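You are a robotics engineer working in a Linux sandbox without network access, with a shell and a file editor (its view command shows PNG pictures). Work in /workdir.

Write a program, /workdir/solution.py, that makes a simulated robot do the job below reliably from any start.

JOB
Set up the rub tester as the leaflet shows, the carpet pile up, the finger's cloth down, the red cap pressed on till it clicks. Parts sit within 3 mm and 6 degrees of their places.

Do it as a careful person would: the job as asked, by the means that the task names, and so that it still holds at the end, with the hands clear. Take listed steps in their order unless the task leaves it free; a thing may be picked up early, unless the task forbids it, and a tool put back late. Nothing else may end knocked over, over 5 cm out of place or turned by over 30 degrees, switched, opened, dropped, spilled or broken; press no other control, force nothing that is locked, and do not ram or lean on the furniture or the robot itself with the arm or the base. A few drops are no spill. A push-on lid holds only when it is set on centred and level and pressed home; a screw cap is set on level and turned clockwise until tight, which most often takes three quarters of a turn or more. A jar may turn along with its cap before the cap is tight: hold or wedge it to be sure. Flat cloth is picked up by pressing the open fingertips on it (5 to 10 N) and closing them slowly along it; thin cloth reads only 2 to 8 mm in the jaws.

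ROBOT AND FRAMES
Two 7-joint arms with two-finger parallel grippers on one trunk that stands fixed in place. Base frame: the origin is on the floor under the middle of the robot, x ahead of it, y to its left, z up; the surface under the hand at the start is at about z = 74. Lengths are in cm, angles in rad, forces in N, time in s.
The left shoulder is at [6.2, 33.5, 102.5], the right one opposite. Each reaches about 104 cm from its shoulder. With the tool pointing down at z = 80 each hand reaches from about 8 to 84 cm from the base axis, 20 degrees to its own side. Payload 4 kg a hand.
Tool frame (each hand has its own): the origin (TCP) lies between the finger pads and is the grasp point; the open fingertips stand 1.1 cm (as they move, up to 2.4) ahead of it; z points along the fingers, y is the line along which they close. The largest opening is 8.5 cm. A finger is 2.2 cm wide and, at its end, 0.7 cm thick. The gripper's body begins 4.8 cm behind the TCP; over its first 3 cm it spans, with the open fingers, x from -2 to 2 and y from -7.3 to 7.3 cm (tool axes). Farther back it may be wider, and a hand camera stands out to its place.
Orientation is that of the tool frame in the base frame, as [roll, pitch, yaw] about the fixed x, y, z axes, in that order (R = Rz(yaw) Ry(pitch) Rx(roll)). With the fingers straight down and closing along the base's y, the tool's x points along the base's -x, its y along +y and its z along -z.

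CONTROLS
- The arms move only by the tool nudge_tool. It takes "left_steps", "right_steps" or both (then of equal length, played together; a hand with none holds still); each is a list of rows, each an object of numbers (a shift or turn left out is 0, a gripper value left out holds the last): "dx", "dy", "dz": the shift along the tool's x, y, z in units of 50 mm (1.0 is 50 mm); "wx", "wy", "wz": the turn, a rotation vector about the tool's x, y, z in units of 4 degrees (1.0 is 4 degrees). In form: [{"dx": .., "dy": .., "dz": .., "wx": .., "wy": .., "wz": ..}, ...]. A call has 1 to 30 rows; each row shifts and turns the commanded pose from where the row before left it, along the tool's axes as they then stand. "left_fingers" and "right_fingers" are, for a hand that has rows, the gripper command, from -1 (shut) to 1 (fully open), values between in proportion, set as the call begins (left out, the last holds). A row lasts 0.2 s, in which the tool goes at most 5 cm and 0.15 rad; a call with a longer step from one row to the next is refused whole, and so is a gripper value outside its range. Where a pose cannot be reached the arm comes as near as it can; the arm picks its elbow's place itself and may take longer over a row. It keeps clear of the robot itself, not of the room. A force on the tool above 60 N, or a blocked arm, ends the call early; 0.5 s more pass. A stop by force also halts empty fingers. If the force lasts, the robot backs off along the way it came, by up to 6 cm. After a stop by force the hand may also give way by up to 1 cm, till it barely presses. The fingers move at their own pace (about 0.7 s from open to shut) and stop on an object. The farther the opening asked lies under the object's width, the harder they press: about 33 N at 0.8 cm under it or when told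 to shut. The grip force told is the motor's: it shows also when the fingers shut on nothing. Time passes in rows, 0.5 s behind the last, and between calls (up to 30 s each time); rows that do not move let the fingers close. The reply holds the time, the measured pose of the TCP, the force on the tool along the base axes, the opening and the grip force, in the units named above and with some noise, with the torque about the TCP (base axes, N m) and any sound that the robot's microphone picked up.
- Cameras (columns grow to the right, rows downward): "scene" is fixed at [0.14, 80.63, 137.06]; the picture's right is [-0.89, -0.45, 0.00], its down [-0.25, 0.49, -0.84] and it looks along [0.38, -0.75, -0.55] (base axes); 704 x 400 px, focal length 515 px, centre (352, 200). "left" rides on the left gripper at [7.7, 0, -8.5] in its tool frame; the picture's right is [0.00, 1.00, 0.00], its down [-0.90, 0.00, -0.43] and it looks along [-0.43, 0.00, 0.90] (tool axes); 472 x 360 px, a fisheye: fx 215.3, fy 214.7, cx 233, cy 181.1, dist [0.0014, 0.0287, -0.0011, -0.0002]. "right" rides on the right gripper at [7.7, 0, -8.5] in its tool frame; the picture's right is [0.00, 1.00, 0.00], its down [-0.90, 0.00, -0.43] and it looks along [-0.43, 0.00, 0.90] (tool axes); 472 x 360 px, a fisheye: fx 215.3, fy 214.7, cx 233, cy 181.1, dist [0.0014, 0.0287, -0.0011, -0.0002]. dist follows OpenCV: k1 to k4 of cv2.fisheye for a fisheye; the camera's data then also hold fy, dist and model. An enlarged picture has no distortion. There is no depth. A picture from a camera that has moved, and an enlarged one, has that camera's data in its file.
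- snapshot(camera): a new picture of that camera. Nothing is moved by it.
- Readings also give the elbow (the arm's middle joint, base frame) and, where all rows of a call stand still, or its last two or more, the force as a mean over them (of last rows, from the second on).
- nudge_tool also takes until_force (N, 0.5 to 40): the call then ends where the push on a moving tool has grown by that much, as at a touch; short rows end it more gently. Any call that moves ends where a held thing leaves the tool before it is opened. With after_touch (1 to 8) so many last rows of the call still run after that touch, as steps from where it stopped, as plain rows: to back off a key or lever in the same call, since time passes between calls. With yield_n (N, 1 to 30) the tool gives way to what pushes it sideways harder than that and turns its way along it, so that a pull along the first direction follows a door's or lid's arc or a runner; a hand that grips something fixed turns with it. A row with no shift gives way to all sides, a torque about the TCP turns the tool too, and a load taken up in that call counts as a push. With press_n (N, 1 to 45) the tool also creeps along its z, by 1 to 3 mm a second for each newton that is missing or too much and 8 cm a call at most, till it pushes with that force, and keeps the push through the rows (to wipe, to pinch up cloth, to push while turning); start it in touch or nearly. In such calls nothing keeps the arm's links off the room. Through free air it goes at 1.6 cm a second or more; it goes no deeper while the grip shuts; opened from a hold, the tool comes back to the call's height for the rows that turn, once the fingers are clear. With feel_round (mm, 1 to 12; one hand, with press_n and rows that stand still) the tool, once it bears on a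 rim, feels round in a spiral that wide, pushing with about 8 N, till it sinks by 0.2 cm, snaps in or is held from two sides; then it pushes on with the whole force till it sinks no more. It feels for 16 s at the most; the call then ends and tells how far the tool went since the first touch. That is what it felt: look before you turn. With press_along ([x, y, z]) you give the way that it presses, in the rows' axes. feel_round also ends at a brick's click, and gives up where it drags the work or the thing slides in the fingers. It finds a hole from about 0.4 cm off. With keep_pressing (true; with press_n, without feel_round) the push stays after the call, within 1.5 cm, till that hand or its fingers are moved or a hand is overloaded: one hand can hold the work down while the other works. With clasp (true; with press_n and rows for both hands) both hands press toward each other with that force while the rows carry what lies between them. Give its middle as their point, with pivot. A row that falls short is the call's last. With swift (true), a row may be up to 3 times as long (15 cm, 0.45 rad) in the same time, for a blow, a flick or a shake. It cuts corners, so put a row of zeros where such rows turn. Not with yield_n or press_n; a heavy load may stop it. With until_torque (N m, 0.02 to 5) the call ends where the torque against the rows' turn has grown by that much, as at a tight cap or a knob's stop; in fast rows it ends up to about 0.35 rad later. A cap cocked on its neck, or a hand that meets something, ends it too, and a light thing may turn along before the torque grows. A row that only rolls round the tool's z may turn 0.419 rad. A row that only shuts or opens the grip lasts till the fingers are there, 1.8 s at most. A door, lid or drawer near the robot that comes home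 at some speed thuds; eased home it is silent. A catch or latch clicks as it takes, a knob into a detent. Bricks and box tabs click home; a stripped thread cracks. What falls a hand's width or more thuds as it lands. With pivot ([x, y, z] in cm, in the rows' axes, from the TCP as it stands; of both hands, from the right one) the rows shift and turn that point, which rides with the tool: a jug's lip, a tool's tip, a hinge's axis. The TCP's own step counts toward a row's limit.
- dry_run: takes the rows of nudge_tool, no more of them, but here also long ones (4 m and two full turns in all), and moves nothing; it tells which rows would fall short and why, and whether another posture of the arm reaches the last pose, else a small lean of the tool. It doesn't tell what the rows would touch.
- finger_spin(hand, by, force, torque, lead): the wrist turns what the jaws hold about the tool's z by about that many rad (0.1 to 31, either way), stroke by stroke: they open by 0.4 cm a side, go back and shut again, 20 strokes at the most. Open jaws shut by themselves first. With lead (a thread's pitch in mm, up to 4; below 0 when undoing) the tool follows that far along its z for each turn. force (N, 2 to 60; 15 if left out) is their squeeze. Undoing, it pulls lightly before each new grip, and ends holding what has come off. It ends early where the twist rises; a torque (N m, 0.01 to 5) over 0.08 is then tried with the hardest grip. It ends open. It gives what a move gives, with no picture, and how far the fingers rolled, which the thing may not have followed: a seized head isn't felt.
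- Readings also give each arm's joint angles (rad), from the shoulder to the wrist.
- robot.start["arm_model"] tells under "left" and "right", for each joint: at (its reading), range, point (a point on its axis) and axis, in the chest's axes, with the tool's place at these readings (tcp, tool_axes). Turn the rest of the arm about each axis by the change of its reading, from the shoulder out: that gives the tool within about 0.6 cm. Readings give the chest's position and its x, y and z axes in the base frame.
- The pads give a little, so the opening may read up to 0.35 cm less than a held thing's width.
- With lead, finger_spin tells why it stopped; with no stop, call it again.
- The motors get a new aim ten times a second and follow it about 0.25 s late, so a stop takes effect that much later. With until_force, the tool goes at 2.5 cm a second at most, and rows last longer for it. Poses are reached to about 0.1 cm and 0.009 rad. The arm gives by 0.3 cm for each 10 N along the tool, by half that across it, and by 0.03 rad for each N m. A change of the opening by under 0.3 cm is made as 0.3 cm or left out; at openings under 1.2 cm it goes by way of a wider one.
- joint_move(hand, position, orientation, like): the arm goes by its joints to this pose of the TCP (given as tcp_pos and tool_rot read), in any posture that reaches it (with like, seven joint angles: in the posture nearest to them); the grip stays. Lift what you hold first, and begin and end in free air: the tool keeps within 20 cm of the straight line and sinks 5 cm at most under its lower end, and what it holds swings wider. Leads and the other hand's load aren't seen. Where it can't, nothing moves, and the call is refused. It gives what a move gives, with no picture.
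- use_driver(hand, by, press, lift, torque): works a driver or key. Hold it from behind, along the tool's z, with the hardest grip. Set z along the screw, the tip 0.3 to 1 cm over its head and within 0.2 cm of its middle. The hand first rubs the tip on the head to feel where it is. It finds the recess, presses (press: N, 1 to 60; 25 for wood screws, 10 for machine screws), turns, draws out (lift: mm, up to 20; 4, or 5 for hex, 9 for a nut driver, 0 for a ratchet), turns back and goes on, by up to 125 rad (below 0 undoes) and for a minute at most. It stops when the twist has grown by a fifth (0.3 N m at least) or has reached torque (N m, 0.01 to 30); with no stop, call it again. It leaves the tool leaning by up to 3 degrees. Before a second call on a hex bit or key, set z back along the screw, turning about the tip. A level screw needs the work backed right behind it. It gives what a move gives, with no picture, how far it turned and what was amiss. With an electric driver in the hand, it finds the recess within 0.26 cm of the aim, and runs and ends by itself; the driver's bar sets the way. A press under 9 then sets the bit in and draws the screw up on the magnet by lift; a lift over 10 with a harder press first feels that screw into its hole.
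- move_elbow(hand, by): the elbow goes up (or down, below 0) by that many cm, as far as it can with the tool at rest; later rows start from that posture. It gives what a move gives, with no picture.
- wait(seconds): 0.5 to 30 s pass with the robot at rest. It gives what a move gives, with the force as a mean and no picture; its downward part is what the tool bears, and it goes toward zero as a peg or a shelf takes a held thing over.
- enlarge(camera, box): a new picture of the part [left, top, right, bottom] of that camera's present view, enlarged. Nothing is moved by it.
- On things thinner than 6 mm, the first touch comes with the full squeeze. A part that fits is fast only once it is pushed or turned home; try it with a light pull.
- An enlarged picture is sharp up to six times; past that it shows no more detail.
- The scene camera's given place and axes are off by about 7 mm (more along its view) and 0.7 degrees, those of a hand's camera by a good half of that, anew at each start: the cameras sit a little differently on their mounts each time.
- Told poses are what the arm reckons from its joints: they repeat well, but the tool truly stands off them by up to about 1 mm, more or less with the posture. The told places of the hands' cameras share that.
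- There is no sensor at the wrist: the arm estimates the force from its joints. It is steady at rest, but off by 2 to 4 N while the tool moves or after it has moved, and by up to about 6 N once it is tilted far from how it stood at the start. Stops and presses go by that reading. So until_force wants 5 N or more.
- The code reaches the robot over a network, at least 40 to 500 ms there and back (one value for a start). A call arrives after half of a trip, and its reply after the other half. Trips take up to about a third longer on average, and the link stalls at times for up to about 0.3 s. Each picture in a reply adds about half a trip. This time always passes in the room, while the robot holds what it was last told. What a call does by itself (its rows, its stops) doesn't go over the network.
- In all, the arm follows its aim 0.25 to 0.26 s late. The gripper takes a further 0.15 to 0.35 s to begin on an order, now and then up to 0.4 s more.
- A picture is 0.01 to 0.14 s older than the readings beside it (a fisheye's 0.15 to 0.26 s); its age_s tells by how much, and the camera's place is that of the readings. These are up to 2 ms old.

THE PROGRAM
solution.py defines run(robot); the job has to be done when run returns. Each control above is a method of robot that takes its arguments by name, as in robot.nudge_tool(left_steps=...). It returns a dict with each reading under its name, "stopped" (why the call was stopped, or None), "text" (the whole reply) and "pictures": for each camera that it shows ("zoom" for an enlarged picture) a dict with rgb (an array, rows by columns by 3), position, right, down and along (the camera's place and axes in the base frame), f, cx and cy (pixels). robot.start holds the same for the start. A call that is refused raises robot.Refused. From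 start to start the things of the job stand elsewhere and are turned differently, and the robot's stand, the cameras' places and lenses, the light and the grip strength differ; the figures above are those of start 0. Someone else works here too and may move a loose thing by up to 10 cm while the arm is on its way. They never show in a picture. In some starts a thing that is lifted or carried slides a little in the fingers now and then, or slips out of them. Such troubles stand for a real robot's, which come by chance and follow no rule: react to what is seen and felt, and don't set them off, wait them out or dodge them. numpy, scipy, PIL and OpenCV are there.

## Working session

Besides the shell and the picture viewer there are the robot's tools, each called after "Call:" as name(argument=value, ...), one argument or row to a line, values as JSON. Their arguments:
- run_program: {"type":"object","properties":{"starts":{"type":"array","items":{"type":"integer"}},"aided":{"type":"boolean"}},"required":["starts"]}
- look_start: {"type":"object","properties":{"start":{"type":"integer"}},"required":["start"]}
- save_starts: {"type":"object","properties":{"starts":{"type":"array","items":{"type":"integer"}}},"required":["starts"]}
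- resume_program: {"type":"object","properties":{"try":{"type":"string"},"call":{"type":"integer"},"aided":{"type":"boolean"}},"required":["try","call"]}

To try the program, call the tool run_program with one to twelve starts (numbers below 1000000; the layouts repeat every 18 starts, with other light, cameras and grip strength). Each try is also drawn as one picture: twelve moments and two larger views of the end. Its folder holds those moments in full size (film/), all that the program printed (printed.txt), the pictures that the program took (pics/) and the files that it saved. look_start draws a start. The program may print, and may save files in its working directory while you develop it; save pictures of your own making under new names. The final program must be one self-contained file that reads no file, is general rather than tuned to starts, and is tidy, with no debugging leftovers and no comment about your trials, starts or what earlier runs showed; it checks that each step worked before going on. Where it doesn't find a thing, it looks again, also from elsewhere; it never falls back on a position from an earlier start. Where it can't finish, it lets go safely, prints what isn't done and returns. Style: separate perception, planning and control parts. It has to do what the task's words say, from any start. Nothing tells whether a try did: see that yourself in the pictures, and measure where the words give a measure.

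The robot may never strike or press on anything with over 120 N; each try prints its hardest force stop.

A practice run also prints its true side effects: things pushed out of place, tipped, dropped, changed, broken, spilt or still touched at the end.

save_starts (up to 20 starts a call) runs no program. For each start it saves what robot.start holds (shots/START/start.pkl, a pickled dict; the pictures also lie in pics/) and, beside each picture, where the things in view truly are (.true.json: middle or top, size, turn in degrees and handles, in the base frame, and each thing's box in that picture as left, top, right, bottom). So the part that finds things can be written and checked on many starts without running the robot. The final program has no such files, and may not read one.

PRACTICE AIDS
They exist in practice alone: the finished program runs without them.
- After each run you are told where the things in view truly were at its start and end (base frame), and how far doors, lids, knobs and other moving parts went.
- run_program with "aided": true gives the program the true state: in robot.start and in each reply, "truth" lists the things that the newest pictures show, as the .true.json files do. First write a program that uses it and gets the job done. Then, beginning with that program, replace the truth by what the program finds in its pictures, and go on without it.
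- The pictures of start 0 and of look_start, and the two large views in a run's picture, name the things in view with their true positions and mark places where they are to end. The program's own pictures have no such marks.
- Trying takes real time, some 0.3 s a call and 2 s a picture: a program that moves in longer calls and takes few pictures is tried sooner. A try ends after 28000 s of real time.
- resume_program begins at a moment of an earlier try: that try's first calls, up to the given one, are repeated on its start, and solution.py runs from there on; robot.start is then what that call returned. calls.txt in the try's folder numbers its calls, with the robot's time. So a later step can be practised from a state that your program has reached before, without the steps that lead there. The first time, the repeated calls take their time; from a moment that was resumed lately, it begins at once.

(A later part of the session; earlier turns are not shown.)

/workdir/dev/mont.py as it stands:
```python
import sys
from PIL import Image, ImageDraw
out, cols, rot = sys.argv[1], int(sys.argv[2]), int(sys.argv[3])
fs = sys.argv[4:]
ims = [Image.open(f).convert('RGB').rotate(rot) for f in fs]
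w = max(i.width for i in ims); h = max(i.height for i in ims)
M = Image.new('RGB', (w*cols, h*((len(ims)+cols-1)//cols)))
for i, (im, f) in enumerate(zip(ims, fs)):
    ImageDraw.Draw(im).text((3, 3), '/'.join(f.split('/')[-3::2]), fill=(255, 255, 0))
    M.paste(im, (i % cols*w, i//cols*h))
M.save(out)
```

Call:
run_program(
  starts=[12,13,14,15,16,17],
)

```text
start 12: the program ran to its end; ended at 22 s after 18 calls; force stops 0; side effects: none; picture: runs/007_start12/film.png
truly, at the start (base frame, cm): purple carpet specimen middle [48.3, -11.4, 74.5], turned -44.0 degrees; hold-down frame middle [34.9, -10.9, 74.4], turned 88.0 degrees; crank block middle [43.5, 41.9, 76.1], turned 57.0 degrees; rubbing arm middle [31.6, 33.2, 74.5], turned 93.0 degrees; rubbing finger middle [43.9, 26.0, 77.8], turned -74.0 degrees; blue ring weight middle [42.5, 7.2, 75.1], turned 53.0 degrees; red retaining cap middle [32.8, 13.7, 75.2], turned 125.0 degrees; green tube plug middle [36.6, -25.3, 74.7], turned 179.0 degrees; yellow tube plug middle [44.6, -25.3, 74.7], turned 179.0 degrees; green tube plug middle [28.6, -25.3, 74.7], turned 179.0 degrees; leaflet middle [74.3, 7.9, 87.3], turned -105.0 degrees
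truly, at the end (base frame, cm): purple carpet specimen middle [48.3, -11.4, 74.5], turned -44.0 degrees; hold-down frame middle [34.9, -10.9, 74.4], turned 88.0 degrees; crank block middle [43.5, 41.9, 76.1], turned 57.0 degrees; rubbing arm middle [31.6, 33.2, 74.5], turned 93.0 degrees; rubbing finger middle [43.9, 26.0, 77.8], turned -74.0 degrees; blue ring weight middle [42.5, 7.2, 75.1], turned 53.0 degrees; red retaining cap middle [32.8, 13.7, 75.2], turned 125.0 degrees; yellow tube plug middle [44.6, -25.3, 74.7], turned 179.0 degrees; green tube plug middle [36.6, -25.3, 74.7], turned 179.0 degrees; green tube plug middle [28.6, -25.3, 74.7], turned 179.0 degrees; blue tube plug middle [32.6, -43.3, 74.7], turned 179.0 degrees; blue tube plug middle [40.6, -43.3, 74.7], turned 179.0 degrees; leaflet middle [74.3, 7.9, 87.3], turned -105.0 degrees
[44.03, 34.02, 98.98] [0.241, 0.236, 0.333, 1.789, -0.08, 1.134, -1.452] None [0.288, -0.059, 0.429, 1.74, 0.03, 1.456, 1.709]
[43.98, 9.91, 99.02] [0.672, 0.368, 0.182, 1.59, -0.072, 1.189, -2.049] None [0.288, -0.059, 0.429, 1.74, 0.03, 1.456, 1.709]
[43.86, -14.04, 98.99] [0.956, 0.764, 0.154, 0.901, -0.101, 1.485, -2.403] None [0.288, -0.059, 0.429, 1.74, 0.03, 1.456, 1.709]

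start 13: the program ran to its end; ended at 21 s after 18 calls; force stops 0; side effects: none; picture: runs/007_start13/film.png
truly, at the start (base frame, cm): purple carpet specimen middle [46.4, 0.9, 74.5], turned -117.0 degrees; hold-down frame middle [35.5, 5.9, 74.4], turned -82.0 degrees; crank block middle [44.3, 43.6, 76.1], turned 80.0 degrees; rubbing arm middle [34.2, 28.4, 74.5], turned -84.0 degrees; rubbing finger middle [49.6, 30.9, 77.8], turned -100.0 degrees; blue ring weight middle [44.0, 16.2, 75.1], turned -18.0 degrees; red retaining cap middle [43.2, 27.6, 75.2], turned -117.0 degrees; green tube plug middle [33.6, -20.3, 74.7], turned 179.0 degrees; green tube plug middle [41.6, -20.3, 74.7], turned 179.0 degrees; yellow tube plug middle [49.6, -20.3, 74.7], turned 179.0 degrees
truly, at the end (base frame, cm): purple carpet specimen middle [46.4, 0.9, 74.5], turned -117.0 degrees; hold-down frame middle [35.5, 5.9, 74.4], turned -82.0 degrees; crank block middle [44.3, 43.6, 76.1], turned 80.0 degrees; rubbing arm middle [34.2, 28.4, 74.5], turned -84.0 degrees; rubbing finger middle [49.6, 30.9, 77.8], turned -100.0 degrees; blue ring weight middle [44.0, 16.2, 75.1], turned -18.0 degrees; red retaining cap middle [43.2, 27.6, 75.2], turned -117.0 degrees; green tube plug middle [41.6, -20.3, 74.7], turned 179.0 degrees; yellow tube plug middle [49.6, -20.3, 74.7], turned 179.0 degrees; green tube plug middle [33.6, -20.3, 74.7], turned 179.0 degrees; blue tube plug middle [45.6, -38.3, 74.7], turned 179.0 degrees; blue tube plug middle [37.6, -38.3, 74.7], turned 179.0 degrees
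[44.05, 33.93, 98.99] [0.035, 0.232, 0.075, 1.782, -0.016, 1.131, -1.525] None [0.337, -0.063, 0.476, 1.74, 0.03, 1.459, 1.709]
[43.93, 9.97, 99.02] [0.504, 0.374, -0.056, 1.581, 0.024, 1.19, -2.138] None [0.337, -0.063, 0.476, 1.74, 0.031, 1.459, 1.709]
[43.94, -13.98, 98.96] [0.86, 0.77, -0.073, 0.894, 0.054, 1.484, -2.489] None [0.337, -0.063, 0.476, 1.74, 0.03, 1.459, 1.709]

start 14: the program ran to its end; ended at 19 s after 17 calls; force stops 0; side effects: none; picture: runs/007_start14/film.png
truly, at the start (base frame, cm): purple carpet specimen middle [56.3, -7.8, 74.5], turned -104.0 degrees; hold-down frame middle [42.1, -0.9, 74.4], turned -88.0 degrees; crank block middle [49.8, 46.4, 76.1], turned -39.0 degrees; rubbing arm middle [40.8, 38.3, 74.5], turned 85.0 degrees; rubbing finger middle [53.0, 26.3, 77.8], turned -128.0 degrees; blue ring weight middle [57.9, 41.1, 75.1], turned -167.0 degrees; red retaining cap middle [47.3, 22.1, 75.2], turned -113.0 degrees; green tube plug middle [38.6, -20.3, 74.7], turned 179.0 degrees; green tube plug middle [46.6, -20.3, 74.7], turned 179.0 degrees; yellow tube plug middle [54.6, -20.3, 74.7], turned 179.0 degrees
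truly, at the end (base frame, cm): purple carpet specimen middle [56.3, -7.8, 74.5], turned -104.0 degrees; hold-down frame middle [42.1, -0.9, 74.4], turned -88.0 degrees; crank block middle [49.8, 46.4, 76.1], turned -39.0 degrees; rubbing arm middle [40.8, 38.3, 74.5], turned 85.0 degrees; rubbing finger middle [53.0, 26.3, 77.8], turned -128.0 degrees; blue ring weight middle [57.9, 41.1, 75.1], turned -167.0 degrees; red retaining cap middle [47.3, 22.1, 75.2], turned -113.0 degrees; green tube plug middle [46.6, -20.3, 74.7], turned 179.0 degrees; green tube plug middle [38.6, -20.3, 74.7], turned 179.0 degrees; yellow tube plug middle [54.6, -20.3, 74.7], turned 179.0 degrees; blue tube plug middle [42.6, -38.3, 74.7], turned 179.0 degrees; blue tube plug middle [50.6, -38.3, 74.7], turned 179.0 degrees
[43.98, 33.97, 99.08] [0.508, 0.257, 0.675, 1.799, -0.171, 1.147, -1.344] None [0.269, -0.058, 0.417, 1.737, 0.023, 1.456, 1.719]
[44.15, 10.1, 99.03] [0.925, 0.394, 0.557, 1.599, -0.222, 1.208, -1.894] None [0.269, -0.058, 0.417, 1.737, 0.023, 1.456, 1.719]
[44.08, -14.01, 98.96] [1.08, 0.785, 0.475, 0.909, -0.326, 1.508, -2.281] None [0.267, -0.058, 0.417, 1.737, 0.023, 1.456, 1.719]

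start 15: the program ran to its end; ended at 24 s after 19 calls; force stops 0; side effects: none; picture: runs/007_start15/film.png
truly, at the start (base frame, cm): purple carpet specimen middle [50.2, 1.5, 74.5], turned -121.0 degrees; hold-down frame middle [55.3, -14.2, 74.4], turned 29.0 degrees; crank block middle [56.7, 37.7, 76.1], turned -89.0 degrees; rubbing arm middle [39.9, 23.6, 74.5], turned 80.0 degrees; rubbing finger middle [54.5, 17.8, 77.8], turned -71.0 degrees; blue ring weight middle [49.3, 15.4, 75.1], turned -102.0 degrees; red retaining cap middle [55.7, 29.3, 75.2], turned 133.0 degrees; green tube plug middle [38.6, -25.3, 74.7], turned 179.0 degrees; green tube plug middle [46.6, -25.3, 74.7], turned 179.0 degrees; yellow tube plug middle [54.6, -25.3, 74.7], turned 179.0 degrees
truly, at the end (base frame, cm): purple carpet specimen middle [50.2, 1.5, 74.5], turned -121.0 degrees; hold-down frame middle [55.3, -14.2, 74.4], turned 29.0 degrees; crank block middle [56.7, 37.7, 76.1], turned -89.0 degrees; rubbing arm middle [39.9, 23.6, 74.5], turned 80.0 degrees; rubbing finger middle [54.5, 17.8, 77.8], turned -71.0 degrees; blue ring weight middle [49.3, 15.4, 75.1], turned -102.0 degrees; red retaining cap middle [55.7, 29.3, 75.2], turned 133.0 degrees; green tube plug middle [46.6, -25.3, 74.7], turned 179.0 degrees; green tube plug middle [38.6, -25.3, 74.7], turned 179.0 degrees; yellow tube plug middle [54.6, -25.3, 74.7], turned 179.0 degrees; blue tube plug middle [42.6, -43.3, 74.7], turned 179.0 degrees; blue tube plug middle [50.6, -43.3, 74.7], turned 179.0 degrees
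[44.02, 34.03, 98.92] [0.112, 0.229, 0.18, 1.791, -0.049, 1.124, -1.487] None [0.215, -0.059, 0.368, 1.74, 0.021, 1.456, 1.721]
[44.07, 10.0, 98.97] [0.571, 0.374, 0.04, 1.58, -0.012, 1.192, -2.101] None [0.215, -0.059, 0.367, 1.74, 0.021, 1.456, 1.721]
[44.0, -13.99, 98.9] [0.904, 0.77, 0.035, 0.89, -0.021, 1.489, -2.45] None [0.215, -0.059, 0.367, 1.74, 0.021, 1.456, 1.721]

start 16: the program ran to its end; ended at 18 s after 18 calls; force stops 0; side effects: none; picture: runs/007_start16/film.png
truly, at the start (base frame, cm): purple carpet specimen middle [63.1, -3.3, 74.5], turned -30.0 degrees; hold-down frame middle [46.1, 0.0, 74.4], turned -71.0 degrees; crank block middle [59.2, 43.7, 76.1], turned -132.0 degrees; rubbing arm middle [46.1, 36.8, 74.5], turned -67.0 degrees; rubbing finger middle [58.1, 33.6, 77.8], turned -108.0 degrees; blue ring weight middle [51.8, 14.1, 75.1], turned -143.0 degrees; red retaining cap middle [57.5, 24.5, 75.2], turned -88.0 degrees; green tube plug middle [43.6, -20.3, 74.7], turned 179.0 degrees; green tube plug middle [51.6, -20.3, 74.7], turned 179.0 degrees; yellow tube plug middle [59.6, -20.3, 74.7], turned 179.0 degrees
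truly, at the end (base frame, cm): purple carpet specimen middle [63.1, -3.3, 74.5], turned -30.0 degrees; hold-down frame middle [46.1, 0.0, 74.4], turned -71.0 degrees; crank block middle [59.2, 43.7, 76.1], turned -132.0 degrees; rubbing arm middle [46.1, 36.8, 74.5], turned -67.0 degrees; rubbing finger middle [58.1, 33.6, 77.8], turned -108.0 degrees; blue ring weight middle [51.8, 14.1, 75.1], turned -143.0 degrees; red retaining cap middle [57.5, 24.5, 75.2], turned -88.0 degrees; green tube plug middle [43.6, -20.3, 74.7], turned 179.0 degrees; green tube plug middle [51.6, -20.3, 74.7], turned 179.0 degrees; yellow tube plug middle [59.6, -20.3, 74.7], turned 179.0 degrees; blue tube plug middle [47.6, -38.3, 74.7], turned 179.0 degrees; blue tube plug middle [55.6, -38.3, 74.7], turned 179.0 degrees
[44.04, 33.96, 99.05] [0.229, 0.23, 0.316, 1.792, -0.075, 1.131, -1.457] None [0.192, -0.059, 0.346, 1.74, 0.021, 1.454, 1.721]
[43.91, 9.92, 99.0] [0.658, 0.368, 0.162, 1.588, -0.065, 1.189, -2.049] None [0.192, -0.059, 0.346, 1.74, 0.021, 1.454, 1.721]
[43.97, -13.94, 98.91] [0.946, 0.766, 0.14, 0.901, -0.096, 1.484, -2.41] None [0.192, -0.059, 0.344, 1.74, 0.021, 1.454, 1.721]

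start 17: the program ran to its end; ended at 17 s after 18 calls; force stops 0; side effects: none; picture: runs/007_start17/film.png
truly, at the start (base frame, cm): purple carpet specimen middle [38.0, -11.5, 74.5], turned 159.0 degrees; hold-down frame middle [31.5, 4.3, 74.4], turned 124.0 degrees; crank block middle [39.4, 29.0, 76.1], turned -114.0 degrees; rubbing arm middle [31.5, 34.0, 74.5], turned -80.0 degrees; rubbing finger middle [39.3, 19.5, 77.8], turned -69.0 degrees; blue ring weight middle [44.0, 10.9, 75.1], turned -85.0 degrees; red retaining cap middle [47.0, 41.3, 75.2], turned -55.0 degrees; green tube plug middle [36.6, -25.3, 74.7], turned 179.0 degrees; yellow tube plug middle [44.6, -25.3, 74.7], turned 179.0 degrees; green tube plug middle [28.6, -25.3, 74.7], turned 179.0 degrees
truly, at the end (base frame, cm): purple carpet specimen middle [38.0, -11.5, 74.5], turned 159.0 degrees; hold-down frame middle [31.5, 4.3, 74.4], turned 124.0 degrees; crank block middle [39.4, 29.0, 76.1], turned -114.0 degrees; rubbing arm middle [31.5, 34.0, 74.5], turned -80.0 degrees; rubbing finger middle [39.3, 19.5, 77.8], turned -69.0 degrees; blue ring weight middle [44.0, 10.9, 75.1], turned -85.0 degrees; red retaining cap middle [47.0, 41.3, 75.2], turned -55.0 degrees; yellow tube plug middle [44.6, -25.3, 74.7], turned 179.0 degrees; green tube plug middle [36.6, -25.3, 74.7], turned 179.0 degrees; green tube plug middle [28.6, -25.3, 74.7], turned 179.0 degrees; blue tube plug middle [32.6, -43.3, 74.7], turned 179.0 degrees; blue tube plug middle [40.6, -43.3, 74.7], turned 179.0 degrees
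[44.0, 33.93, 98.96] [0.312, 0.239, 0.426, 1.792, -0.108, 1.138, -1.422] None [0.225, -0.056, 0.38, 1.738, 0.017, 1.459, 1.723]
[43.95, 10.08, 98.99] [0.733, 0.372, 0.269, 1.593, -0.103, 1.192, -2.009] None [0.225, -0.056, 0.38, 1.738, 0.017, 1.459, 1.723]
[43.91, -14.06, 99.0] [0.986, 0.764, 0.23, 0.906, -0.155, 1.484, -2.374] None [0.225, -0.056, 0.38, 1.738, 0.017, 1.457, 1.721]
```

```bash
cd /workdir; ls runs; cat runs/*_start4/printed.txt; python3 dev/mont.py pics/a.png 4 180 $(ls runs/*_start{4,12}/pics/*zoom.png) 
```

```text
002_start0
003_start0
004_start0
005_start0
006_start0
006_start1
006_start10
006_start11
006_start2
006_start3
006_start4
006_start5
006_start6
006_start7
006_start8
006_start9
007_start12
007_start13
007_start14
007_start15
007_start16
007_start17
[43.97, 33.96, 98.97] [0.082, 0.229, 0.134, 1.789, -0.031, 1.127, -1.51] None [0.377, -0.066, 0.518, 1.742, 0.03, 1.457, 1.71]
[43.95, 10.14, 99.18] [0.536, 0.368, -0.005, 1.581, 0.0, 1.192, -2.108] None [0.377, -0.066, 0.518, 1.742, 0.03, 1.457, 1.71]
[43.87, -14.1, 99.04] [0.876, 0.766, -0.035, 0.894, 0.024, 1.482, -2.473] None [0.377, -0.066, 0.518, 1.742, 0.03, 1.457, 1.71]
```

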